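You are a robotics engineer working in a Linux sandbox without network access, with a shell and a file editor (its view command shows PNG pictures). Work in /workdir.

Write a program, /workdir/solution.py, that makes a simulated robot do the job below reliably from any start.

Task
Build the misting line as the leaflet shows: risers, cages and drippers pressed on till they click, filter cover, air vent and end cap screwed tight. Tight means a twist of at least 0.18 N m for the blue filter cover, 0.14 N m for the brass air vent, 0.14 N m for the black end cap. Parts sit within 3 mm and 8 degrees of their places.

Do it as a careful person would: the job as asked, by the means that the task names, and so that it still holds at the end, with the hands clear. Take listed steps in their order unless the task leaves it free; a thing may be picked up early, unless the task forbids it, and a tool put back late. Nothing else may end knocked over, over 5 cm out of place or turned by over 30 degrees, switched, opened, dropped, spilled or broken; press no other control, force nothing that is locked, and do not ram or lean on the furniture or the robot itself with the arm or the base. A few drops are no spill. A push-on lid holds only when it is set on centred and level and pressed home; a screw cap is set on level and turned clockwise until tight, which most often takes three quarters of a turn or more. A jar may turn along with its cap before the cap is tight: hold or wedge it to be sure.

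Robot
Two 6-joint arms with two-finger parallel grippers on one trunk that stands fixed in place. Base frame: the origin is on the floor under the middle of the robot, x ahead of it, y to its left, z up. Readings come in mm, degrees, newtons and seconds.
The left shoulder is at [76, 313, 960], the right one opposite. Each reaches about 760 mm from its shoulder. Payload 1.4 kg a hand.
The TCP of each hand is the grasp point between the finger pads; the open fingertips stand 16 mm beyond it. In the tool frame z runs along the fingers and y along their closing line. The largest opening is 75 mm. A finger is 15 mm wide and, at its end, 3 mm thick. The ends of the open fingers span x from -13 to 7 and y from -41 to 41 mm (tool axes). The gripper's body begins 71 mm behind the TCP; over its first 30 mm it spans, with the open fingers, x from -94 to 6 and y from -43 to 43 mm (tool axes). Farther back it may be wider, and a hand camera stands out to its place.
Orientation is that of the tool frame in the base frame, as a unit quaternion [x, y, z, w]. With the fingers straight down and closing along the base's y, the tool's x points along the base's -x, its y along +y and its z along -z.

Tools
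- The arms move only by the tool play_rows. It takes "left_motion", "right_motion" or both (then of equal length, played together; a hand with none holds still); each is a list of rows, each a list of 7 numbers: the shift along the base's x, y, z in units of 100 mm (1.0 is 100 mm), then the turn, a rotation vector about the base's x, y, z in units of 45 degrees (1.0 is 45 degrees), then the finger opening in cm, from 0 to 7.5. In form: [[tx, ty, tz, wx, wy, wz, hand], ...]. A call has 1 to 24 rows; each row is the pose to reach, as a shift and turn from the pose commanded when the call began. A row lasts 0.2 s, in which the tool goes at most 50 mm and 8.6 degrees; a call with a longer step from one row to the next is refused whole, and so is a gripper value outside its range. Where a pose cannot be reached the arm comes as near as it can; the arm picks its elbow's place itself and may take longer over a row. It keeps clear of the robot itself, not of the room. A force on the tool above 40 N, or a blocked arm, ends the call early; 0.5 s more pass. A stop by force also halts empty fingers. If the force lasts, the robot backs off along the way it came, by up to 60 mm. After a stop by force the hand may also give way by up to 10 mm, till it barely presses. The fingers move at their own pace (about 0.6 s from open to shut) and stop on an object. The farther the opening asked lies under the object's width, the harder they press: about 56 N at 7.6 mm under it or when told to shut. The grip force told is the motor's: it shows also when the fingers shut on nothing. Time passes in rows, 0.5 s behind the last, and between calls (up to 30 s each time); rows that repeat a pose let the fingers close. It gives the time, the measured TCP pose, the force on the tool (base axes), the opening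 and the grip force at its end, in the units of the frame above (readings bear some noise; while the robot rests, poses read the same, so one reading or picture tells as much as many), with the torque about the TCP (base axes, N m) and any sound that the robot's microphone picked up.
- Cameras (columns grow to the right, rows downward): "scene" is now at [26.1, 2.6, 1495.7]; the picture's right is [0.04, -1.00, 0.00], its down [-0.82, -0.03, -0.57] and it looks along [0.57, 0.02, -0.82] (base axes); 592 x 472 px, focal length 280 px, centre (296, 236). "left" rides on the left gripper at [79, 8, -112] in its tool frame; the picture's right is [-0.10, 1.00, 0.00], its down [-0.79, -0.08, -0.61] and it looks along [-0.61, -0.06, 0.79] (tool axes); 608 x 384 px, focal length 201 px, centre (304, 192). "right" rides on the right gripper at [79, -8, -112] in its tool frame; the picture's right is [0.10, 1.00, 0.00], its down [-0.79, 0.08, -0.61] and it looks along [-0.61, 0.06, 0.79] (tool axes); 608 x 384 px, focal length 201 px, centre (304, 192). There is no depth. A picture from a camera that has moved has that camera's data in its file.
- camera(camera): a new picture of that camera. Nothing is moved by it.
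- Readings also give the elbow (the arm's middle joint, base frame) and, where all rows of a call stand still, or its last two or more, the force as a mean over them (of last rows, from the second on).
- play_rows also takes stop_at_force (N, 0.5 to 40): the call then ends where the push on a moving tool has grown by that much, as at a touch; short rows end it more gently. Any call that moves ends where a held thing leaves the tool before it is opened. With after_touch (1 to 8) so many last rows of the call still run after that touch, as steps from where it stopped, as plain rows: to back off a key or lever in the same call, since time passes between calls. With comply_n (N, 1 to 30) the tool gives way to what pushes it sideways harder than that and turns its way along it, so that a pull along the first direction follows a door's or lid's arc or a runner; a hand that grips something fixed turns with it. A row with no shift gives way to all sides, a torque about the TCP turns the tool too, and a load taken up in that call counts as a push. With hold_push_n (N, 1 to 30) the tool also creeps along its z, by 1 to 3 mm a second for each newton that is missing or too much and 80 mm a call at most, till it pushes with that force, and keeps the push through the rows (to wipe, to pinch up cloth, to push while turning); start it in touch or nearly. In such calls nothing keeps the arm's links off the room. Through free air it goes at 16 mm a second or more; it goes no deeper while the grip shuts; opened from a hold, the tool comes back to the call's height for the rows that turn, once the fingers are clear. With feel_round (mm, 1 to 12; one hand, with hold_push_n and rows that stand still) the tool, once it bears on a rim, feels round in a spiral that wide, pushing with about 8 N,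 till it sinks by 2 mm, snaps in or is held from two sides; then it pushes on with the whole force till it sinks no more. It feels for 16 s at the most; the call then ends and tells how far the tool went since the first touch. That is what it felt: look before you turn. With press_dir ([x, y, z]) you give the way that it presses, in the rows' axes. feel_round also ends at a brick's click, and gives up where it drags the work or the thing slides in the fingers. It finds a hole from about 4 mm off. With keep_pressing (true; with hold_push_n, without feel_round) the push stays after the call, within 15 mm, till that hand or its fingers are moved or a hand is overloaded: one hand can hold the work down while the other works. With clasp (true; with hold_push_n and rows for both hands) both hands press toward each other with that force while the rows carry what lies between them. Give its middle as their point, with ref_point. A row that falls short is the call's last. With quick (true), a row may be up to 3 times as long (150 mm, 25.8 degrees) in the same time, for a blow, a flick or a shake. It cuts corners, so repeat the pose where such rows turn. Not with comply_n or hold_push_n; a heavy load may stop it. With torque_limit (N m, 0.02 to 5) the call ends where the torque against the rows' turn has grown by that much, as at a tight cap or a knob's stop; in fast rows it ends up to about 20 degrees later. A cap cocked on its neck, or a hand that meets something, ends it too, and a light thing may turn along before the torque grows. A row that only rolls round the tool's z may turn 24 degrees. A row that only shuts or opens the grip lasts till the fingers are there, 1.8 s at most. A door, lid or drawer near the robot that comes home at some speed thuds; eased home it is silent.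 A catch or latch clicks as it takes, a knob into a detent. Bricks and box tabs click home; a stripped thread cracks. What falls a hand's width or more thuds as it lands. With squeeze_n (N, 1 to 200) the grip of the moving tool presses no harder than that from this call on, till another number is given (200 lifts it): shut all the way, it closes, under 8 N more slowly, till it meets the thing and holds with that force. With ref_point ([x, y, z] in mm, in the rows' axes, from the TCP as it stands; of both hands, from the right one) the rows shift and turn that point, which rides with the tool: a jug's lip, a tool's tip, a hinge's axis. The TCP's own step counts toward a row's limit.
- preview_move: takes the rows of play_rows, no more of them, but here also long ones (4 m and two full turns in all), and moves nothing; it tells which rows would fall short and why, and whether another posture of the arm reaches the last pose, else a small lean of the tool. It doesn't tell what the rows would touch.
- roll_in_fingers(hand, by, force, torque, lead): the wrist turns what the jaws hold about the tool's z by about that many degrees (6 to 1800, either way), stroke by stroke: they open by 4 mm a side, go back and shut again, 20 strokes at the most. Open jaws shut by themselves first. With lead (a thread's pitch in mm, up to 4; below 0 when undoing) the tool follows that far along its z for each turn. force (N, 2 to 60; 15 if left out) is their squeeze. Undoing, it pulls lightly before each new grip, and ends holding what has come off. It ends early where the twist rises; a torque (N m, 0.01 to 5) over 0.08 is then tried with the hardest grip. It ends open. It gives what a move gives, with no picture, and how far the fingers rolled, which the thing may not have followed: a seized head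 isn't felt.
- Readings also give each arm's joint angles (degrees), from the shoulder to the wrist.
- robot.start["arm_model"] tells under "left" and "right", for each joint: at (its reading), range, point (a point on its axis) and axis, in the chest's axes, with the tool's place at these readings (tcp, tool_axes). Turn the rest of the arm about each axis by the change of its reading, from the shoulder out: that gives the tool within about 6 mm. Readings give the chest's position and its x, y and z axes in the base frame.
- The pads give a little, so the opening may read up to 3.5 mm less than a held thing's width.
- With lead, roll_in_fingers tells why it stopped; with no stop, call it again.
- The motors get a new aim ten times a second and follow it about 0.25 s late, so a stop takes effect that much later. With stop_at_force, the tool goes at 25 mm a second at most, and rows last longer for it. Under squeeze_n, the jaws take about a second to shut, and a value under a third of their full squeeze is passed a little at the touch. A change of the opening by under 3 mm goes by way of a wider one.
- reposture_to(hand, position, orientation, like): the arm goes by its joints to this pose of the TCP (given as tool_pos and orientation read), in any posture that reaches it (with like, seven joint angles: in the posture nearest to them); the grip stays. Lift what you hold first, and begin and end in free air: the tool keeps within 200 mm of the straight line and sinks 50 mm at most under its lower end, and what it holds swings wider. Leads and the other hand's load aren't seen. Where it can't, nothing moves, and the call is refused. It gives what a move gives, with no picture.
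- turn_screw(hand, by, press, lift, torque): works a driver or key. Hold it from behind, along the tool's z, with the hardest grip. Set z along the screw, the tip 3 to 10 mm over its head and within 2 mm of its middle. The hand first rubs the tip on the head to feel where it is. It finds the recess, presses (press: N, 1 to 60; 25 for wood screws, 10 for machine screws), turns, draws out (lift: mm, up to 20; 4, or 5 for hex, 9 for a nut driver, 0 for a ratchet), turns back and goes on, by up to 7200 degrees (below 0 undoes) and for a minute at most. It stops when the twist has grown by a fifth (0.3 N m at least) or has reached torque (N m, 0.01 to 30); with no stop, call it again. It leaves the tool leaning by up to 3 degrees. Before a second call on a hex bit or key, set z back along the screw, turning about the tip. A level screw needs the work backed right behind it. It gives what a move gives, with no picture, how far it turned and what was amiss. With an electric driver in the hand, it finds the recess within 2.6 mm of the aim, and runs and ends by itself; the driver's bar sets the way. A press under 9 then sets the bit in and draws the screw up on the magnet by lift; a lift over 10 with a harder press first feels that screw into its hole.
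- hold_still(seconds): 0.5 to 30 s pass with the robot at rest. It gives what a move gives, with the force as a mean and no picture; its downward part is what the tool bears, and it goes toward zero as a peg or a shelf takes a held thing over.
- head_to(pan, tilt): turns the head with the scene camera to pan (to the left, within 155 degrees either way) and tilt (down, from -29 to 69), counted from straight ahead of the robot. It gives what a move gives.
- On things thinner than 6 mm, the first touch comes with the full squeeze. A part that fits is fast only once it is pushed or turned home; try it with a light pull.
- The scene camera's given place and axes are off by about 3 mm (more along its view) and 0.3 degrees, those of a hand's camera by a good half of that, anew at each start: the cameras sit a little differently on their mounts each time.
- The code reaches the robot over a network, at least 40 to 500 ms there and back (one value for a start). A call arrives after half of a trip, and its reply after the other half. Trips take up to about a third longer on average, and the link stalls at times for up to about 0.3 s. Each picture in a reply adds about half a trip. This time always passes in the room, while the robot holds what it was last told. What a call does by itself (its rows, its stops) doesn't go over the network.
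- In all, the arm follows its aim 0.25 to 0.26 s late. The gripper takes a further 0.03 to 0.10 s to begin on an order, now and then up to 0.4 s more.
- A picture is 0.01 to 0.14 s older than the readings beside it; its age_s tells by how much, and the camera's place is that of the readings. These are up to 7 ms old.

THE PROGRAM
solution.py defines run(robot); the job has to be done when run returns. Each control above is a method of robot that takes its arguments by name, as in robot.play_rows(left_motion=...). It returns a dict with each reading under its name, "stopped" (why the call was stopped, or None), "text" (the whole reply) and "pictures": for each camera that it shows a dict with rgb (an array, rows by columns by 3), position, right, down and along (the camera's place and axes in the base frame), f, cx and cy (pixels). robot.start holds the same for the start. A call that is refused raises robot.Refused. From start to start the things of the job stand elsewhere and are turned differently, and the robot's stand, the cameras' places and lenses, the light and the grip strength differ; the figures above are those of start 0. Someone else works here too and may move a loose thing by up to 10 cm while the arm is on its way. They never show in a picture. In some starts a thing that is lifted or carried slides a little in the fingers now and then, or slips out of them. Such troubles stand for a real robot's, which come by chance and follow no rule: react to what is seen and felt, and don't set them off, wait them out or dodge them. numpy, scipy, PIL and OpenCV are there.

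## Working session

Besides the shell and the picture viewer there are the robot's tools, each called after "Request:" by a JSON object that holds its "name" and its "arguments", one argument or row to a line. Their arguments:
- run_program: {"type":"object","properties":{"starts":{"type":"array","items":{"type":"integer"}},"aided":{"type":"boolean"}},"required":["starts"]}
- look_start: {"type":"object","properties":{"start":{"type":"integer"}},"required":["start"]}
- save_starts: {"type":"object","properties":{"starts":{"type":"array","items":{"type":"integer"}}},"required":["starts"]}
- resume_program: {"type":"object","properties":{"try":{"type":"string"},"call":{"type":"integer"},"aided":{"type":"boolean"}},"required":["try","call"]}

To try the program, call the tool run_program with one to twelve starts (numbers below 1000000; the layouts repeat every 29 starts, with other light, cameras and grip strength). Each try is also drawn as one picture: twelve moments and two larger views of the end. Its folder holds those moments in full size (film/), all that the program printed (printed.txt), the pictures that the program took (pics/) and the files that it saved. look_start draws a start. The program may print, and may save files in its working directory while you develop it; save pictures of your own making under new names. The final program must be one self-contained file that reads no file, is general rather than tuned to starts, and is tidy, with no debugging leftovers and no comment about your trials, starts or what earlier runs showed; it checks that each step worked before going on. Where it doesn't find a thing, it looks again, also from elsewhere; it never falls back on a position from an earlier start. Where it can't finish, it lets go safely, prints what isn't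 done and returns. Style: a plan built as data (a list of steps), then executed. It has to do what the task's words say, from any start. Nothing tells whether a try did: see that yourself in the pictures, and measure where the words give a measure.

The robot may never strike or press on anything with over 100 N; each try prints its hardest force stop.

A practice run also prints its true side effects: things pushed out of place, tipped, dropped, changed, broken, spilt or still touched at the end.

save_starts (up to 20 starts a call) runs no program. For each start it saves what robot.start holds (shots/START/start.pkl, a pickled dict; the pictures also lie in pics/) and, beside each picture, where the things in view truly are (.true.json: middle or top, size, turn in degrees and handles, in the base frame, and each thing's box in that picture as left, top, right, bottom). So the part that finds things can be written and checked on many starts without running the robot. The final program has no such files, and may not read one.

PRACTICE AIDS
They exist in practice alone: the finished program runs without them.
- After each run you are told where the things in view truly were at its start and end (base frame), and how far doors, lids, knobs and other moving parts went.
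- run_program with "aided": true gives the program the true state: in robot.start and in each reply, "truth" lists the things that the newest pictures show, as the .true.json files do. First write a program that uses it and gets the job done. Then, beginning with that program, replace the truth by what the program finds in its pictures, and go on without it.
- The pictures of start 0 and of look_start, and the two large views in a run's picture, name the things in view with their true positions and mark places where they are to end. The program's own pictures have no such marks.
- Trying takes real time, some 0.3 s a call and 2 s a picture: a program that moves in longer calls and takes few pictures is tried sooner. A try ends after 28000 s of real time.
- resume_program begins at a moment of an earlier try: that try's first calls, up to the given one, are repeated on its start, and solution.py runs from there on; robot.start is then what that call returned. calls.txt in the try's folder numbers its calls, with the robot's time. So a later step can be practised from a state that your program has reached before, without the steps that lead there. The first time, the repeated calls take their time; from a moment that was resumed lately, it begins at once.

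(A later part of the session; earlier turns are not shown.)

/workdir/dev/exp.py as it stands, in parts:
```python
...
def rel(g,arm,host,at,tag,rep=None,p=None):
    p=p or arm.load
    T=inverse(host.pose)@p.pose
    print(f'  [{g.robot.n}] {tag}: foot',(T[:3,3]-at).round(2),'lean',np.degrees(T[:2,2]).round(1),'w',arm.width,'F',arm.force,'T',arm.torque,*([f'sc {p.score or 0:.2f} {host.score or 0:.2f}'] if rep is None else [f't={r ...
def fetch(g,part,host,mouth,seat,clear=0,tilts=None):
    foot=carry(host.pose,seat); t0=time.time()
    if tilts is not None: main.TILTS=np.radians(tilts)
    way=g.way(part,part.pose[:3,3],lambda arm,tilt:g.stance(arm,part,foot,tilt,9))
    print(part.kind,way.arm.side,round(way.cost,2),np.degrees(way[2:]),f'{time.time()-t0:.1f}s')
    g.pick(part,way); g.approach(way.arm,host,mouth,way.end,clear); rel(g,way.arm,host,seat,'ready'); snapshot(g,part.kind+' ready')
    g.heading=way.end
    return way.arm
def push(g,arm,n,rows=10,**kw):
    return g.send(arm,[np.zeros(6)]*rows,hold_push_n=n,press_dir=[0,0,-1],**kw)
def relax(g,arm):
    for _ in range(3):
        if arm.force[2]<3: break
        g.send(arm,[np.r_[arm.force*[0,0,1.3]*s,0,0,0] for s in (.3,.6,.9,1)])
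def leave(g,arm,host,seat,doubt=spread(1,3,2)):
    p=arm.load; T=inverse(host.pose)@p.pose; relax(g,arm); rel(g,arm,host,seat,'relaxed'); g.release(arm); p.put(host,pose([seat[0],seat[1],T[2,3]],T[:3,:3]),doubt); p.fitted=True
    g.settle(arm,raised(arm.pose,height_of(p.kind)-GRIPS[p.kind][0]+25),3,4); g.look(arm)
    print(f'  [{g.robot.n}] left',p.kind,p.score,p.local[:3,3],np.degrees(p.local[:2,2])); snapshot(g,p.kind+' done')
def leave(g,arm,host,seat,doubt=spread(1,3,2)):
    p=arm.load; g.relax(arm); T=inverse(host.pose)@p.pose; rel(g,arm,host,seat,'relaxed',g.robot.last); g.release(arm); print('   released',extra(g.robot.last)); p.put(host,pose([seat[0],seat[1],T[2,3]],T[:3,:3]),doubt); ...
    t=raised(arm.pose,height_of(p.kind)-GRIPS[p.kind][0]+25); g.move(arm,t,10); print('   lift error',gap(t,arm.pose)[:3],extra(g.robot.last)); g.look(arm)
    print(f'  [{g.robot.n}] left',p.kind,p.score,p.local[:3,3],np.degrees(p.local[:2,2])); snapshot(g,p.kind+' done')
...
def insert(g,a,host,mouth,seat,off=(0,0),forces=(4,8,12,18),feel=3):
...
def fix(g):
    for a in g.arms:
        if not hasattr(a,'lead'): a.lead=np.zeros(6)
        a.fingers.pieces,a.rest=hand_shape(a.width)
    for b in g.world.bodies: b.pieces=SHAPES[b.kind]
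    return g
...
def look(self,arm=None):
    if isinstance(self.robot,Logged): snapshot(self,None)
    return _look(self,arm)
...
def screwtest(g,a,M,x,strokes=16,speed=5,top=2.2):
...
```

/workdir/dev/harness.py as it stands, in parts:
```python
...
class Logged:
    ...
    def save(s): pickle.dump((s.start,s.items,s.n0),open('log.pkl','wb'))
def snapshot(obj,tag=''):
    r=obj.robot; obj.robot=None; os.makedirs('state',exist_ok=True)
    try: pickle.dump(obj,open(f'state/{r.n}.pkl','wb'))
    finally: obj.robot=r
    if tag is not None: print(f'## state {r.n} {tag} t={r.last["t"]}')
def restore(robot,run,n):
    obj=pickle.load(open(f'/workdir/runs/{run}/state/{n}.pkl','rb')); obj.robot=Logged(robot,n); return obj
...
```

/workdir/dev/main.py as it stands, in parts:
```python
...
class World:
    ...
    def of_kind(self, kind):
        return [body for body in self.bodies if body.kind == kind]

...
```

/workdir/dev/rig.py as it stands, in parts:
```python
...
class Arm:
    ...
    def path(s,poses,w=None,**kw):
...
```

```bash
cd /workdir; cat runs/018_start6/printed.txt | cut -c1-330 | head -c -1400
```

```text
[-65, -60, -55, -50, -45, -40, -35, -30, -25, -20, -15, -10, -5, 0, 5, 10, 15, 20, 25, 30, 35, 40, 45, 50, 55, 60, 65]
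  [451] turn 59: foot [ 1.39  0.11 14.34] lean [-0.5 -0.3] w 48.6 F [-2.   0.7  1.6] T [-0.03  0.2   0.01] t=689.9 None 
      regrip [-0.41 -0.17 -1.75] 48.6
  [457] turn 180: foot [-0.2   0.37 13.91] lean [ 0.2 -0.1] w 48.6 F [4.6 0.9 0. ] T [-0.01  0.02  0.01] t=706.3 None 
      regrip [-0.19  0.04 -1.27] 48.9
  [464] turn 300: foot [ 0.58  0.59 12.89] lean [-0.3 -0.4] w 48.9 F [-1.3  0.  -2.4] T [-0.13  0.26  0.06] t=724.8 None 
      regrip [-0.45 -0.39 -0.61] 48.6
  [471] turn 421: foot [-0.35  0.07 12.41] lean [ 0.2 -0.1] w 48.6 F [-6.6 -0.6 -1.9] T [-0.12 -0.32  0.06] t=742.2 None 
      regrip [0.19 0.15 0.37] 48.6
  [478] turn 540: foot [ 0.82  0.46 13.31] lean [-0.2 -0.4] w 48.6 F [-1.  -0.5 -0.7] T [-0.24  0.15  0.  ] t=759.3 None 
      regrip [-0.21  0.14 -0.27] 48.9
  [485] turn 661: foot [ 1.62  0.66 11.51] lean [-0.5 -0.4] w 48.9 F [-4.2 -1.6 -2.1] T [-0.26 -0.02  0.04] t=776.9 None 
      regrip [-0.59  0.13 -1.1 ] 48.6
  [492] turn 781: foot [0.89 0.11 9.45] lean [-0.2  0. ] w 48.6 F [-5.4 -0.8 -2. ] T [-0.38 -0.18  0.06] t=796.3 None 
      regrip [-0.19 -0.97 -1.45] 48.9
  [500] turn 902: foot [0.52 0.21 8.95] lean [-0.1 -0.3] w 48.9 F [-5.7 -0.6 -2.2] T [-0.36 -0.29  0.06] t=816.2 None 
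      regrip [ 0.13 -0.45 -0.65] 48.9
  [507] turn 1023: foot [1.25 0.21 8.67] lean [-0.2 -0.2] w 48.9 F [ 0.2 -0.7 -3.2] T [-0.47  0.1   0.  ] t=836.2 None 
      regrip [ 0.31 -0.38 -0.88] 48.6
  [513] turn 1088: foot [ 0.45  1.25 10.24] lean [ 0.1 -0. ] w 48.6 F [-2.2  0.9  1.5] T [ 0.12 -0.23 -0.13] t=850.4 stopped in row 16 (left hand): the torque grew by the amount asked; the commanded pose is now the measured one 
## state 513 tight t=850.4
   +2 total 1088.4 T [-0.02  0.11  0.08] F [ 1.6 -1.2 -0.7] None 
   +4 total 1089.2 T [0.06 0.21 0.22] F [ 1.2 -0.2 -0.9] None 
   +6 total 1090.8 T [ 0.07 -0.01  0.34] F [-1.2 -1.2 -0.3] None 
   +8 total 1092.5 T [0.16 0
```

```bash
cd /workdir; cat > solution.py <<'E'
import sys; sys.path.insert(0,'/workdir/dev')
from exp import *
def run(robot):
    g=fix(restore(robot,'018_start6',513)); r=g.robot; w=g.world; M=w.line; a=g.arms[0]
    try:
        leave(g,a,M,[0,0,60]); w.of_kind('screen')[0].local=None
        for kind,x,mouth in(('vent',72,63),('end cap',400,64)):
            p=w.of_kind(kind)[0]; seat=[x,0,50]
            a=fetch(g,p,M,[x,0,mouth],seat); rel(g,a,M,seat,'push',push(g,a,3,10)); g.relax(a); g.look(a); rel(g,a,M,seat,'seen'); snapshot(g,kind+' on')
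            screwtest(g,a,M,x,24,5,1.0); leave(g,a,M,seat)
    except Exception: traceback.print_exc(file=sys.stdout)
    r.save()
E
```

```text
(no output)
```

Request:
{"name": "resume_program", "arguments": {
  "try": "018_start6",
  "call": 513
}}

```text
start 6: the program ran to its end; ended at 856 s after 4 calls; force stops 0; side effects: none; picture: runs/019_start6/film.png
truly, at the start (base frame, mm): orange nozzle middle [490.0, -109.0, 768.0], turned -71.0 degrees; white spinner middle [445.0, 76.0, 745.0], turned -121.0 degrees; orange nozzle middle [504.0, -149.0, 768.0], turned -71.0 degrees; white spinner middle [405.0, 146.0, 745.0], turned -112.0 degrees; orange nozzle middle [517.0, -190.0, 768.0], turned -71.0 degrees; white spinner middle [463.0, 28.0, 745.0], turned -55.0 degrees; filter screen middle [525.0, 232.0, 775.0], turned -82.0 degrees; rubber seal middle [421.0, 232.0, 758.0], turned -93.0 degrees; green riser middle [537.0, 71.0, 790.0], turned -84.0 degrees; grey cage middle [430.0, -251.0, 761.0], turned -85.0 degrees; yellow riser middle [528.0, 160.0, 790.0], turned -84.0 degrees; grey cage middle [590.0, -237.0, 761.0], turned -92.0 degrees; blue riser middle [533.0, 116.0, 790.0], turned -84.0 degrees; grey cage middle [660.0, -304.0, 761.0], turned -71.0 degrees; red dripper middle [542.0, 26.0, 764.0], turned -84.0 degrees; red dripper middle [546.0, -19.0, 764.0], turned -84.0 degrees
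truly, at the end (base frame, mm): orange nozzle middle [489.0, -107.0, 768.0], turned -72.0 degrees; white spinner middle [627.0, 99.0, 892.0], turned -110.0 degrees; orange nozzle middle [503.0, -148.0, 768.0], turned -72.0 degrees; white spinner middle [405.0, 146.0, 745.0], turned -112.0 degrees; orange nozzle middle [626.0, 99.0, 881.0], turned -41.0 degrees; white spinner middle [463.0, 28.0, 745.0], turned -55.0 degrees; rubber seal middle [626.0, 230.0, 797.0], turned -90.0 degrees; green riser middle [625.0, 100.0, 833.0], turned -69.0 degrees; grey cage middle [632.0, 100.0, 894.0], turned -52.0 degrees; yellow riser middle [625.0, 40.0, 833.0], turned -96.0 degrees; grey cage middle [590.0, -237.0, 761.0], turned -92.0 degrees; blue riser middle [669.0, 20.0, 759.0], turned 133.0 degrees; grey cage middle [660.0, -304.0, 761.0], turned -71.0 degrees; red dripper middle [625.0, -115.0, 807.0], turned -156.0 degrees; red dripper middle [625.0, -73.0, 807.0], turned -93.0 degrees; blue filter cover middle [625.0, 230.0, 839.0], turned -134.0 degrees
  [514] relaxed: foot [0.95 1.24 0.24] lean [ 0.1 -0. ] w 48.6 F [-2.6 -0.3  0.4] T [ 0.14 -0.17  0.07] t=851.3 None 
   released 
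   lift error [-0.    0.31 -1.95] 
  [517] left cover 0.6405555677388112 [ 0.08  0.51 60.05] [ 0.21 -0.37]
## state 517 cover done t=855.2
Traceback (most recent call last):
  File "solution.py", line 9, in run
    a=fetch(g,p,M,[x,0,mouth],seat); rel(g,a,M,seat,'push',push(g,a,3,10)); g.relax(a); g.look(a); rel(g,a,M,seat,'seen'); snapshot(g,kind+' on')
  File "/workdir/dev/exp.py", line 11, in fetch
    print(part.kind,way.arm.side,round(way.cost,2),np.degrees(way[2:]),f'{time.time()-t0:.1f}s')
                    ^^^^^^^
AttributeError: 'NoneType' object has no attribute 'arm'
```

```bash
cd /workdir; cat runs/019_start6/printed.txt | cut -c1-330 | head -c -1700
```

```text
(no output)
```

```bash
cd /workdir; sed -i "s/restore(robot,'018_start6',513)/restore(robot,'008_start6',17)/; /leave(g,a,M,\[0,0,60\])/d" solution.py; cat solution.py | head -8
```

```text
import sys; sys.path.insert(0,'/workdir/dev')
from exp import *
def run(robot):
    g=fix(restore(robot,'008_start6',17)); r=g.robot; w=g.world; M=w.line; a=g.arms[0]
    try:
        for kind,x,mouth in(('vent',72,63),('end cap',400,64)):
            p=w.of_kind(kind)[0]; seat=[x,0,50]
            a=fetch(g,p,M,[x,0,mouth],seat); rel(g,a,M,seat,'push',push(g,a,3,10)); g.relax(a); g.look(a); rel(g,a,M,seat,'seen'); snapshot(g,kind+' on')
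```

Request:
{"name": "resume_program", "arguments": {
  "try": "008_start6",
  "call": 17
}}

```text
start 6: the program ran to its end; ended at 236 s after 99 calls; force stops 0; side effects: none; picture: runs/020_start6/film.png
truly, at the start (base frame, mm): orange nozzle middle [490.0, -109.0, 768.0], turned -71.0 degrees; white spinner middle [445.0, 76.0, 745.0], turned -121.0 degrees; orange nozzle middle [504.0, -149.0, 768.0], turned -71.0 degrees; white spinner middle [405.0, 146.0, 745.0], turned -112.0 degrees; orange nozzle middle [517.0, -190.0, 768.0], turned -71.0 degrees; white spinner middle [463.0, 28.0, 745.0], turned -55.0 degrees; filter screen middle [525.0, 232.0, 775.0], turned -82.0 degrees; rubber seal middle [421.0, 232.0, 758.0], turned -93.0 degrees; green riser middle [537.0, 71.0, 790.0], turned -84.0 degrees; grey cage middle [430.0, -251.0, 761.0], turned -85.0 degrees; yellow riser middle [528.0, 160.0, 790.0], turned -84.0 degrees; grey cage middle [590.0, -237.0, 761.0], turned -92.0 degrees; blue riser middle [533.0, 116.0, 790.0], turned -84.0 degrees; grey cage middle [660.0, -304.0, 761.0], turned -71.0 degrees; red dripper middle [542.0, 26.0, 764.0], turned -84.0 degrees; red dripper middle [546.0, -19.0, 764.0], turned -84.0 degrees
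truly, at the end (base frame, mm): orange nozzle middle [490.0, -109.0, 768.0], turned -71.0 degrees; white spinner middle [445.0, 76.0, 745.0], turned -121.0 degrees; orange nozzle middle [504.0, -149.0, 768.0], turned -71.0 degrees; white spinner middle [405.0, 146.0, 745.0], turned -112.0 degrees; orange nozzle middle [517.0, -190.0, 768.0], turned -71.0 degrees; white spinner middle [463.0, 28.0, 745.0], turned -55.0 degrees; filter screen middle [525.0, 232.0, 775.0], turned -82.0 degrees; rubber seal middle [421.0, 232.0, 758.0], turned -93.0 degrees; green riser middle [537.0, 71.0, 790.0], turned -84.0 degrees; grey cage middle [430.0, -251.0, 761.0], turned -85.0 degrees; yellow riser middle [528.0, 160.0, 790.0], turned -84.0 degrees; grey cage middle [590.0, -237.0, 761.0], turned -92.0 degrees; blue riser middle [533.0, 116.0, 790.0], turned -84.0 degrees; grey cage middle [660.0, -304.0, 761.0], turned -71.0 degrees; red dripper middle [542.0, 26.0, 764.0], turned -84.0 degrees; red dripper middle [546.0, -19.0, 764.0], turned -84.0 degrees
5 -3.1  0.2] None left hand out of reach, approached as far as the arm can: row 4 (row 4: the arm can't take that pose from this posture; short by 3.0 mm and 0.0 degrees)
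   +32 total 629.9 T [0.2  1.6  0.14] F [11.5 -4.3  0.4] None left hand out of reach, approached as far as the arm can: row 5 (row 5: the arm can't take that pose from this posture; short by 3.0 mm and 0.0 degrees)
   +34 total 631.5 T [0.28 1.72 0.15] F [12.9 -3.5  1.2] None left hand out of reach, approached as far as the arm can: row 4 (row 4: the arm can't take that pose from this posture; short by 3.0 mm and 0.0 degrees)
   +36 total 633.2 T [0.31 1.72 0.13] F [12.5 -3.6 -0.5] None left hand out of reach, approached as far as the arm can: row 4 (row 4: joint 4 at its end (1 is at the shoulder); short by 3.0 mm and 0.0 degrees)
   +38 total 634.9 T [0.35 1.56 0.13] F [11.1 -4.  -0.8] None left hand out of reach, approached as far as the arm can: row 4 (row 4: joint 4 at its end (1 is at the shoulder); short by 3.0 mm and 1.0 degrees)
   +40 total 637.0 T [0.42 1.49 0.12] F [11.4 -3.2  0.4] None 
   +42 total 639.4 T [0.44 1.38 0.17] F [11.9 -4.7  0.6] None 
   +44 total 641.7 T [0.48 1.35 0.15] F [11.6 -4.5  0.2] None 
   +46 total 643.8 T [0.59 1.2  0.12] F [11.  -3.7 -0.5] None 
   +48 total 644.6 T [0.57 1.32 0.15] F [12.2 -4.   0.8] None left hand out of reach, approached as far as the arm can: row 2 (row 2: joint 4 at its end (1 is at the shoulder); short by 3.0 mm and 2.0 degrees)
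   +50 total 645.7 T [0.71 1.41 0.13] F [12.9 -4.5  0.8] None 
  [115] relaxed: foot [-1.93  8.23  5.05] lean [ -1.5 -16.8] w 30.2 F [ 3.3 -1.7 -0.1] T [0.35 0.81 0.07] t=233.9 None 
   released 
Traceback (most recent call last):
  File "solution.py", line 9, in run
    screwtest(g,a,M,x,24,5,1.0); leave(g,a,M,seat)
                                 ~~~~~^^^^^^^^^^^^
  File "/workdir/dev/exp.py", line 27, in leave
    t=raised(arm.pose,height_of(p.kind)-GRIPS[p.kind][0]+25); g.move(arm,t,10); print('   lift error',gap(t,arm.pose)[:3],extra(g.robot.last)); g.look(arm)
                                                              ~~~~~~^^^^^^^^^^
  File "/workdir/dev/main.py", line 1012, in move
    return self.follow(arm, arm.straight(arm.here(), target, speed, margin=0.1), opening, **options)
           ~~~~~~~~~~~^^^^^^^^^^^^^^^^^^^^^^^^^^^^^^^^^^^^^^^^^^^^^^^^^^^^^^^^^^^^^^^^^^^^^^^^^^^^^^
  File "/workdir/dev/main.py", line 991, in follow
    raise Trouble("out of reach")
main.Trouble: out of reach
```

```bash
cd /workdir; cat runs/020_start6/printed.txt | cut -c1-330 | head -c -1700
```

```text
vent left 0.0 [ 35.   -18.95 -14.21] 0.1s
  grip vent 25.7 52.9 [-0.14  0.1   0.43] 0.5945463890642364
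  lifted 0.5821982908470195 25.7 [-0.17 -0.03 -0.09  0.02  0.64 -0.02]
  over 0.5381576471888818 0.643537680357276
  near 0.561066531185401 0.6501070722821262 [ 0.76 -0.74  2.05  0.08  0.04 -0.01]
  [48] ready: foot [ 0.11  0.33 15.71] lean [-0.1 -0.3] w 25.7 F [0.5 0.6 0.1] T [ 0.03 -0.01  0.  ] sc 0.56 0.65
## state 48 vent ready t=95.5
  [49] push: foot [ 0.27  0.95 12.15] lean [-0.1 -0.5] w 25.7 F [-2.9  0.5  1.9] T [0.   0.04 0.  ] t=98.3 None 
  [51] seen: foot [-0.24 -0.78 10.74] lean [-0.3 -0.4] w 25.7 F [ 1.8 -0.7 -0.8] T [-0.04  0.04 -0.02] sc 0.56 0.64
## state 51 vent on t=99.2
[-55, -50, -45, -40, -35, -30, -25, -20, -15, -10, -5, 0, 5, 10, 15, 20, 25, 30, 35, 40, 45, 50, 55]
  [52] turn 54: foot [1.54 1.44 7.27] lean [-0.4 -0.5] w 25.4 F [-7.3  0.8  2.1] T [-0.07 -0.06  0.  ] t=103.8 None 
      regrip [ 0.63 -0.24 -1.1 ] 24.8
  [59] turn 166: foot [-0.52  1.53  8.23] lean [ 0.5 -0.8] w 24.8 F [-3.5 -1.6 -0.7] T [-0.07 -0.21  0.08] t=121.8 None 
      regrip [-0.51  0.77 -1.49] 25.4
  [66] turn 276: foot [-0.56  1.97  8.75] lean [ 0.3 -0.6] w 25.1 F [ 3.8 -0.9 -2. ] T [-0.03 -0.01  0.06] t=138.4 None 
      regrip [ 0.29 -0.03 -1.18] 25.7
  [73] turn 386: foot [0.24 1.35 6.96] lean [ 0.  -0.8] w 25.4 F [-1.3  0.2 -0.9] T [-0.15  0.11  0.04] t=155.2 None 
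      regrip [-0.55  0.19 -0.67] 24.8
  [81] turn 496: foot [-1.14  1.41  6.64] lean [ 0.2 -0.4] w 24.8 F [-1.4 -0.3 -2.2] T [-0.05  0.12  0.01] t=173.8 None 
      regrip [ 0.37  0.76 -0.84] 25.7
  [89] turn 606: foot [-1.06  1.82  5.29] lean [ 0.6 -1. ] w 25.4 F [ 3.  -0.4  1. ] T [0.03 0.11 0.01] t=192.5 stopped in row 1 (left hand): the torque grew by the amount asked; the commanded pose is now the measured one 
## state 89 tight t=192.5
   +2 total 607.6 T [ 0.   -0.03  0.  ] F [-0.7 -0.3  0. ] None 
   +4 total 609.2 T [0.02 0.16 0.08] F [ 0.5 -0.3 -0.5] None 
   +6 total 610.0 T [-0.05  0.25  0.07] F [ 0.5 -0.3 -0.8] None left hand out of reach, approached as far as the arm can: row 3 (row 3: the arm can't take that pose from this posture; short by 3.0 mm and 1.0 degrees)
   +8 total 611.4 T [0.   0.48 0.03] F [ 4.  -1.5  0.5] None 
   +10 total 612.9 T [-0.06  0.41  0.04] F [ 2.  -0.9 -0.3] None left hand out of reach, approached as far as the arm can: row 3 (row 3: the arm can't take that pose from this posture; short by 3.0 mm and 1.0 degrees)
   +12 total 614.1 T [-0.05  0.8   0.06] F [ 5.3 -1.7 -0.3] None 
   +14 total 615.2 T [0.02 1.19 0.07] F [ 4.8 -2.4 -0.1] None left hand out of reach, approached as far as the arm can: row 4 (row 4: the arm can't take that pose from this posture; short by 3.0 mm and 0.0 degrees)
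   +16 total 616.8 T [-0.08  1.37  0.08] F [ 7.3 -1.6  0.1] None 
   +18 total 618.1 T [0.   1.59 0.11] F [ 6.8 -1.7 -0.8] None left hand out of reach, approached as far as the arm can: row 5 (row 5: the arm can't take that pose from this posture; short by 4.0 mm and 0.0 degrees)
   +20 total 619.5 T [-0.03  1.59  0.12] F [ 8.8 -2.6  0.1] None left hand out of reach, approached as far as the arm can: row 4 (row 4: the arm can't take that pose from this posture; short by 3.0 mm and 0.0 degrees)
   +22 total 621.6 T [-0.05  1.65  0.16] F [10.1 -2.9 -1.2] None left hand out of reach, approached as far as the arm can: row 5 (row 5: the arm can't take that pose from this posture; short by 3.0 mm and 0.0 degrees)
   +24 total 622.7 T [0.03 1.65 0.12] F [10.2 -3.9  0.1] None left hand out of reach, approached as far as the arm can: row 4 (row 4: the arm can't take that pose from this posture; short by 3.0 mm and 0.0 degrees)
   +26 total 624.8 T [0.11 1.69 0.14] F [10.9 -3.8 -0.1] None left hand out of reach, approached as far as the arm can: row 4 (row 4: the arm can't take that pose from this posture; short by 3.0 mm and 0.0 degrees)
   +28 total 626.6 T [0.12 1.63 0.11] F [10.2 -3.7 -0.6] None 
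   +30 total 628.0 T [0.16 1.67 0.15] F [11.5 -3.1  0.2] None left hand out of reach, approached as far as the arm can: row 4 (row 4: the arm can't take that pose from this posture; short by 3.0 mm and 0.0 degrees)
   +32 total 629.9 T [0.2  1.6  0.14] F [11.5 -4.3  0.4] None left hand out of reach, approached as far as the arm can: row 5 (row 5: the arm can't take that pose from this posture; short by 3.0 mm and 0.0 degrees)
   +34 total 631.5 T [0.28 1.72 0.15] F [12.9 -3.5  1.2] None left hand out of reach, approached as far as the arm can: row 4 (row 4: the arm can't take that pose from this posture; short by 3.0 mm and 0.0 degrees)
   +36 total 633.2 T [0.31 1.72 0.13] F [12.5 -3.6 -0.5] None left hand out of reach, approached as far as the arm can: row 4 (row 4: joint 4 at its end (1 is at the shoulder); short by 3.0 mm and 0.
```

```bash
cd /workdir; ls; ls dev dev/src; wc -l dev/src/*.py dev/*.py; cat solution.py
```

```text
dev
pics
runs
shots
solution.py
start0
tmp
dev:
__pycache__
b3.py
build.sh
bundle.py
bundle2.py
calib.py
exp.py
fingfit.py
geo.py
grip.py
harness.py
jfit.py
kfit.py
kfit2.py
kin.py
main.py
ov.py
parshapes.py
plot.py
rep.py
rig.py
src
tcol.py
tfind.py
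tleaf.py
tsurvey.py

dev/src:
1_geometry.py
2_kit.py
3_vision.py
4_world.py
5_arm.py
6_rig.py
7_handling.py
   206 dev/src/1_geometry.py
   111 dev/src/2_kit.py
   196 dev/src/3_vision.py
   241 dev/src/4_world.py
   191 dev/src/5_arm.py
   168 dev/src/6_rig.py
   121 dev/src/7_handling.py
    16 dev/b3.py
    54 dev/bundle.py
   108 dev/bundle2.py
    28 dev/calib.py
    75 dev/exp.py
    87 dev/fingfit.py
   160 dev/geo.py
    26 dev/grip.py
    41 dev/harness.py
    35 dev/jfit.py
    31 dev/kfit.py
    33 dev/kfit2.py
    38 dev/kin.py
  1234 dev/main.py
    26 dev/ov.py
    56 dev/parshapes.py
    17 dev/plot.py
     9 dev/rep.py
    40 dev/rig.py
    14 dev/tcol.py
    36 dev/tfind.py
    12 dev/tleaf.py
    15 dev/tsurvey.py
  3425 total
import sys; sys.path.insert(0,'/workdir/dev')
from exp import *
def run(robot):
    g=fix(restore(robot,'008_start6',17)); r=g.robot; w=g.world; M=w.line; a=g.arms[0]
    try:
        for kind,x,mouth in(('vent',72,63),('end cap',400,64)):
            p=w.of_kind(kind)[0]; seat=[x,0,50]
            a=fetch(g,p,M,[x,0,mouth],seat); rel(g,a,M,seat,'push',push(g,a,3,10)); g.relax(a); g.look(a); rel(g,a,M,seat,'seen'); snapshot(g,kind+' on')
            screwtest(g,a,M,x,24,5,1.0); leave(g,a,M,seat)
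    except Exception: traceback.print_exc(file=sys.stdout)
    r.save()
```

```bash
cd /workdir/dev; cat src/1_geometry.py src/2_kit.py
```

```text
"""Builds the misting line of the leaflet.

The program keeps a model of the table: every part as a simple solid, and the
errors of both arms and all cameras.  A Kalman filter corrects it with the
outlines in each picture.  PLAN, at the end, lists the steps.
Lengths are in mm, angles in radians unless a name says otherwise.
"""
import functools
import itertools
from collections import namedtuple

import cv2
import numpy as np
from scipy.spatial import ConvexHull
from scipy.spatial.transform import Rotation

DEG = np.pi / 180
UP = np.array([0.0, 0.0, 1.0])
TABLE = 740.0


# ---------------------------------------------------------------- poses

def unit(v):
    v = np.asarray(v, float)
    return v / np.maximum(np.linalg.norm(v, axis=-1, keepdims=True), 1e-9)


def skew(v):
    return np.array([[0, -v[2], v[1]], [v[2], 0, -v[0]], [-v[1], v[0], 0]])


def rot(v):
    angle = np.sqrt(np.dot(v, v)) + 1e-12
    k = skew(v) / angle
    return np.eye(3) + np.sin(angle) * k + (1 - np.cos(angle)) * k @ k


def turn_of(R):
    return Rotation.from_matrix(R).as_rotvec()


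def aiming(a, b):
    """The shortest rotation that takes direction a to direction b."""
    axis = np.cross(a, b)
    return rot(unit(axis) * np.arctan2(np.linalg.norm(axis), np.dot(a, b)))


def pose(t=(0, 0, 0), R=np.eye(3)):
    T = np.eye(4)
    T[:3, :3], T[:3, 3] = R, t
    return T


def inverse(T):
    return pose(-T[:3, 3] @ T[:3, :3], T[:3, :3].T)


def carry(T, points):
    return np.asarray(points, float) @ T[:3, :3].T + T[:3, 3]


def raised(T, height):
    return pose(UP * height) @ T


def adjoint(T):
    R = T[:3, :3]
    return np.block([[R, skew(T[:3, 3]) @ R], [0 * R, R]])


def gap(A, B):
    """Shift and turn that lead from pose A to pose B."""
    return np.r_[B[:3, 3] - A[:3, 3], turn_of(B[:3, :3] @ A[:3, :3].T)]


def moved(T, step):
    return pose(T[:3, 3] + step[:3], rot(step[3:]) @ T[:3, :3])


def swung(T, point, angle):
    """The pose turned about the plumb line through a point."""
    return pose(point, rot(UP * angle)) @ pose(-point) @ T


def tool_axes(heading, tilt):
    """Fingers leaning forward from straight down by tilt, closing level."""
    return rot(UP * heading) @ rot([0, -tilt, 0]) @ np.diag([-1.0, 1.0, -1.0])


def heading_of(T):
    return np.arctan2(-T[0, 1], T[1, 1])


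def spread(level, height, lean, yaw=0.0):
    """Standard deviations of a pose, from mm and degrees."""
    return np.array([level, level, height, lean * DEG, lean * DEG, yaw * DEG])


# ---------------------------------------------------------------- solids

VAGUE = (np.nan,) * 3       # the colour of what hides things but has no usable outline


class Lathe:
    """A solid of revolution; its profile (r, z[, colour]) runs out, up and in."""

    def __init__(self, colour, profile, at=(0, 0, 0), R=np.eye(3)):
        self.at, self.R, self.tone = np.array(at, float), R, colour
        self.r, self.z = np.array([p[:2] for p in profile], float).T
        self.colours = np.array([p[2] if p[2:] else colour for p in profile[1:]], float)
        self.dr, self.dz = np.diff(self.r), np.diff(self.z)
        self.middle = self.at + R[:, 2] * (self.z.min() + self.z.max()) / 2
        self.size = np.hypot(self.r.max(), np.ptp(self.z) / 2)
        self.corners = np.vstack([self.circle(r, z, 12)[0] for r, z in zip(self.r, self.z)]) @ R.T + at

    @staticmethod
    def circle(r, z, count):
        a = np.arange(count) * 2 * np.pi / count
        return np.c_[r * np.cos(a), r * np.sin(a), z + 0 * a], np.c_[-np.sin(a), np.cos(a), 0 * a]

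    def hit(self, eye, rays):
        """Distance, colour and normal where each ray meets the solid."""
        o, d = (eye - self.at) @ self.R, rays @ self.R
        r0, z0, flat = self.r[:-1], self.z[:-1], self.dz == 0
        rise, run = np.where(flat, 1, self.dz), np.where(flat, self.dr, 1)
        k, dz = self.dr / rise, d[:, 2:] + 1e-12
        ro, oo = r0 + k * (o[2] - z0), o[:2] @ o[:2]
        dd, od = (d[:, :2] ** 2).sum(1)[:, None], (d[:, :2] @ o[:2])[:, None]
        a, b = dd - (k * dz) ** 2 + 1e-12, od - ro * k * dz
        root = b * b - a * (oo - ro * ro)
        t = np.where(flat, (z0 - o[2]) / dz, (-b - np.sign(rise) * np.sqrt(np.abs(root))) / a)
        f = np.where(flat, (np.sqrt(np.abs(oo + t * (2 * od + t * dd))) - r0) / run, (o[2] + t * dz - z0) / rise)
        t = np.where((f >= 0) & (f <= 1) & (t > 1) & (flat | (root > 0)), t, np.inf)
        face, t = t.argmin(1), t.min(1)
        out = unit(o[:2] + np.minimum(t, 1e4)[:, None] * d[:, :2])
        return t, self.colours[face], unit(np.c_[out * self.dz[face, None], -self.dr[face]]) @ self.R.T

    def outline(self, eye, step):
        """Points and tangents of the rims and of the flanks as seen from eye."""
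        e = (eye - self.at) @ self.R
        lines = [self.circle(r, z, int(min(2 * np.pi * r / step, 90)))
                 for r, z in zip(self.r, self.z) if r > step]
        for r, z, dr, dz in zip(self.r, self.z, self.dr, self.dz):
            count = int(min(dz / step + 0.3, 40))
            cosine = (r + dr / dz * (e[2] - z)) / np.hypot(e[0], e[1]) if count > 0 else 1
            if abs(cosine) < 1:
                for a in np.arctan2(e[1], e[0]) + np.arccos(cosine) * np.array([1, -1]):
                    out = np.array([np.cos(a), np.sin(a), 0])
                    lines.append(segment(r * out + z * UP, dr * out + dz * UP, count))
        return [(points @ self.R.T + self.at, along @ self.R.T) for points, along in lines]

    def distance(self, points):
        p = (points - self.at) @ self.R
        wall = self.dz > 0
        out = np.hypot(p[:, :1], p[:, 1:2]) - np.maximum(self.r[:-1], self.r[1:])[wall]
        beyond = np.maximum(self.z[:-1][wall] - p[:, 2:], p[:, 2:] - self.z[1:][wall])
        return np.where((out > 0) & (beyond > 0), np.hypot(out, beyond), np.maximum(out, beyond)).min(1)


class Block:
    """A convex solid, given by its corners."""

    def __init__(self, colour, corners):
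        self.corners, self.tone = np.array(corners, float), colour
        self.planes = np.unique(ConvexHull(self.corners).equations.round(5), axis=0)
        on = np.abs(self.corners @ self.planes[:, :3].T + self.planes[:, 3]) < 0.01
        self.edges = [(a, b - a) for (a, i), (b, j) in itertools.combinations(zip(self.corners, on), 2)
                      if (i & j).sum() >= 2]
        self.middle = (self.corners.min(0) + self.corners.max(0)) / 2
        self.size = np.linalg.norm(self.corners - self.middle, axis=1).max()

    def hit(self, eye, rays):
        normals = self.planes[:, :3]
        facing = rays @ normals.T + 1e-12
        t = -(normals @ eye + self.planes[:, 3]) / facing
        enter = np.where(facing < 0, t, -np.inf)
        first = enter.max(1)
        first[(first > np.where(facing > 0, t, np.inf).min(1)) | (first < 1)] = np.inf
        return first, np.tile(np.array(self.tone, float), (len(rays), 1)), normals[enter.argmax(1)]

    def outline(self, eye, step):
        return [segment(start, run, int(min(np.linalg.norm(run) / step + 0.7, 50))) for start, run in self.edges]

    def distance(self, points):
        return (points @ self.planes[:, :3].T + self.planes[:, 3]).max(1)


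def segment(start, run, count):
    return start + (np.arange(count)[:, None] + 0.5) / max(count, 1) * run, np.tile(unit(run), (count, 1))


def box(colour, xs, ys, zs):
    return Block(colour, list(itertools.product(xs, ys, zs)))


def rod(colour, start, end, radius):
    run = np.subtract(end, start)
    length = np.linalg.norm(run)
    return Lathe(colour, [(0, 0), (radius, 0), (radius, length), (0, length)], start, aiming(UP, unit(run)))


def shade(colour, factor=0.3):
    return tuple(factor * c for c in colour)


# ---------------------------------------------------------------- the kit

RED, GREEN, BLUE, YELLOW = (185, 62, 55), (62, 135, 62), (62, 98, 172), (215, 180, 55)
ORANGE, BRASS, WOOD, NAVY = (215, 120, 52), (190, 138, 35), (185, 148, 98), (72, 102, 155)
WHITE, GREY, DARK, BLACK = (245, 243, 240), (140, 144, 148), (82, 85, 88), (58, 58, 58)
PAPER, TABLE_TOP = (215, 212, 196), (150, 141, 124)

# Distance of each socket from the filter, along the line.
FILTER, VENT, END = 0, 72, 400
GREEN_PORT, YELLOW_PORT, BLUE_PORT, RED_PORTS = 130, 190, 250, (303, 345)


def riser(colour):
    return [Lathe(colour, [(0, 0), (4.9, 0), (4.9, 14), (9.5, 14), (9.5, 19), (6.75, 19), (6.75, 75), (14.7, 75),
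                           (14.7, 78), (10.75, 78), (10.75, 87.8), (7.3, 87.8), (7.3, 78, shade(colour)),
                           (0, 78, shade(colour))])]


def manifold():
    def neck(x, body, shoulder, thread, top, bore):
        return Lathe(DARK, [(0, 11.4), (body, 11.4), (body, shoulder), (thread, shoulder), (thread, top), (bore, top),
                            (bore, 45, shade(DARK)), (0, 45, shade(DARK))], (x, 0, 0))

    pieces = [box(shade(WOOD, 0.93), (-59.5, 439.5), (-42.1, 42.1), (0, 11.4)),
              rod(shade(DARK, 0.85), (0, 0, 30), (END, 0, 30), 12), rod(ORANGE, (-52, 0, 30), (0, 0, 30), 8.1),
              neck(FILTER, 26.9, 55, 19.6, 72, 13.5), neck(VENT, 12.9, 52, 7.15, 63, 4.1),
              neck(END, 16.45, 52, 10.7, 64, 9.55)]
    pieces += [box(WHITE, (x - 5, x + 5), (-16.8, 16.8), (11.4, 42.6)) for x in (101, 278)]
    for x, colour in zip((GREEN_PORT, YELLOW_PORT, BLUE_PORT) + RED_PORTS, (GREEN, YELLOW, BLUE, RED, RED)):
        pieces.append(rod(DARK, (x - 13, 0, 30), (x + 13, 0, 30), 14.35))
        pieces.append(Lathe(colour, [(0, 30), (10.4, 30), (10.4, 62), (5.3, 62), (5.3, 48, shade(colour)),
                                     (0, 48, shade(colour))], (x, 0, 0)))
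    return pieces


SHAPES = {
    "manifold": manifold(),
    "leaflet": [Block(PAPER, [(x, y, z) for x in (-210, 210) for y, z in ((-96, 0), (97, 0), (49, 265))])],
    "riser block": [box(WOOD, (-110, 110), (-22.5, 22.5), (0, 20))],
    "nozzle block": [box(WOOD, (-65, 65), (-22.5, 22.5), (0, 20))],
    "seal stand": [Lathe(WOOD, [(0, 0), (24.5, 0), (24.5, 15.7), (18.9, 15.7, shade(WOOD, 0.4)),
                                (18.9, 19, shade(WOOD, 0.5)), (0, 19)])],
    "seal": [Lathe((175, 70, 58), [(21.9, 0), (27.15, 0), (27.15, 4), (21.9, 4), (21.9, 0, shade(RED))])],
    "screen": [Lathe(WHITE, [(8.85, 0), (12.55, 0), (12.55, 6.7), (11.5, 6.7), (11.5, 63.2, (135, 133, 125)),
                             (12.55, 63.2), (12.55, 69.9), (8.85, 69.9), (8.85, 0, shade(WHITE))])],
    "cover": [Lathe(NAVY, [(0, 0), (27.45, 0), (27.45, 19), (25.5, 19), (24.4, 68.3), (19.9, 78),
                           (0, 78, shade(NAVY, 1.2))])],
    "end cap": [Lathe(BLACK, [(0, 0), (16.7, 0), (16.7, 16.8), (0, 16.8, shade(BLACK, 1.2))])],
    "vent": [Lathe(BRASS, [(0, 0), (13.4, 0), (13.4, 34.8), (5, 38.1), (5, 44), (0, 44)])],
    "dripper": [Lathe(RED, [(0, 0), (4.9, 0), (4.9, 14.4), (11.85, 14.4), (11.85, 26.3), (3.1, 26.3),
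                            (2.25, 36.2, BLACK), (0, 36.2, BLACK)])],
    "green riser": riser(GREEN),
    "yellow riser": riser(YELLOW),
    "blue riser": riser(BLUE),
    "nozzle": [Lathe(ORANGE, [(0, 0), (7.1, 0), (7.1, 10.2, shade(ORANGE, 0.8)), (8.1, 10.2), (8.1, 20), (2.45, 20),
                              (2.45, 26), (1.5, 28), (0, 28.4)])],
    "spinner": [Lathe(WHITE, [(3.1, 0), (7.66, 0), (7.66, 10), (3.1, 10), (3.1, 0, shade(WHITE))])],
    "cage": [Lathe(shade(GREY, 0.8), [(11.45, 0), (14.65, 0), (14.65, 8.5), (11.45, 8.5),
                                      (11.45, 0, shade(GREY, 0.5))]),
             Lathe(GREY, [(0, 33), (14.7, 33), (14.7, 40), (8, 42.5, shade(GREY, 1.15)),
                          (0, 43.3, shade(GREY, 1.15))])],
}

# The parts that come in holders, each with the place of its foot there, and those that stand on the table.
PACKED = {"riser block": [("yellow riser", -90, 6), ("blue riser", -45, 6), ("green riser", 0, 6),
                          ("dripper", 45, 6), ("dripper", 90, 6)],
          "nozzle block": [("nozzle", x, 14) for x in (-43.3, 0, 43.3)],
          "seal stand": [("seal", 0, 15.7)]}
LOOSE = ["cover", "vent", "screen"] + ["cage"] * 3 + ["end cap"] + ["spinner"] * 3
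YAWS = {"manifold": range(-130, -49, 3), "leaflet": range(-130, -49, 4), "riser block": range(0, 360, 6),
        "nozzle block": range(0, 180, 7)}


# How each part is held: the height on it of the pinch between the fingertips, and its width there.
GRIPS = {"seal": (1.5, 54.3), "screen": (60, 25), "cover": (48, 50), "end cap": (7, 33.4), "vent": (17, 26.8),
         "dripper": (20, 23.7), "green riser": (83, 21.5), "yellow riser": (83, 21.5), "blue riser": (83, 21.5),
         "nozzle": (15.2, 16.2), "spinner": (5.2, 15.3), "cage": (33, 29.4)}
PINCH = np.array([2.5, 0, 13])      # in the tool's frame


def height_of(kind):
    return max(piece.corners[:, 2].max() for piece in SHAPES[kind])


def hand_shape(width):
    """The two fingers, and the rest of the hand that its camera sees, in the tool's frame."""
    def slab(colour, side, rows):
        return Block(colour, [(x, side * (width / 2 + y), z) for z, far, outer in rows
                              for x in (6.2, far) for y in (0.155 - 0.049 * z, outer)])

    fingers = [slab(BLACK, side, rows) for side in (1, -1) for rows in (
        [(15, -1.9, 2.85), (8, -11.7, 4.05), (-5, -24.3, 6.3), (-12, -30, 7.5)], [(-12, -30, 7.5), (-44, -56, 20.7)])]
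    rest = [slab(VAGUE, side, [(-43, -60, 22), (-71, -94, 33)]) for side in (1, -1)]
    rest += [box(VAGUE, (-94, 9), (-46, 46), (-102, -57)), rod(VAGUE, (-44, 0, -240), (-44, 0, -100), 33)]
    return fingers, rest


@functools.lru_cache(maxsize=None)
def hand_points(width):
    """Points on the edges and faces of the whole hand, to test it for room."""
    fingers, rest = hand_shape(width)
    backs = [Block(VAGUE, [(x, side * (width / 2 + y), z) for x, z, outer in ((-7, 15, 3), (-21, 0, 6), (-94, -56, 26))
                           for y in (2, outer)] + [(6, side * (width / 2 + 2), -56)]) for side in (1, -1)]
    lens = Block(VAGUE, [(x, y, z) for x, z in ((68, -118), (88, -104), (104, -123), (85, -138)) for y in (-28, 28)])
    blocks = fingers + backs + rest[:3] + [lens, box(VAGUE, (-15, 75), (-18, 18), (-129, -117))]
    lines = [(block.corners, None) for block in blocks]
    for block in blocks:
        lines += block.outline(None, 4 if block in fingers else 10)
    return np.vstack([points for points, _ in lines] + [rest[3].corners])
```

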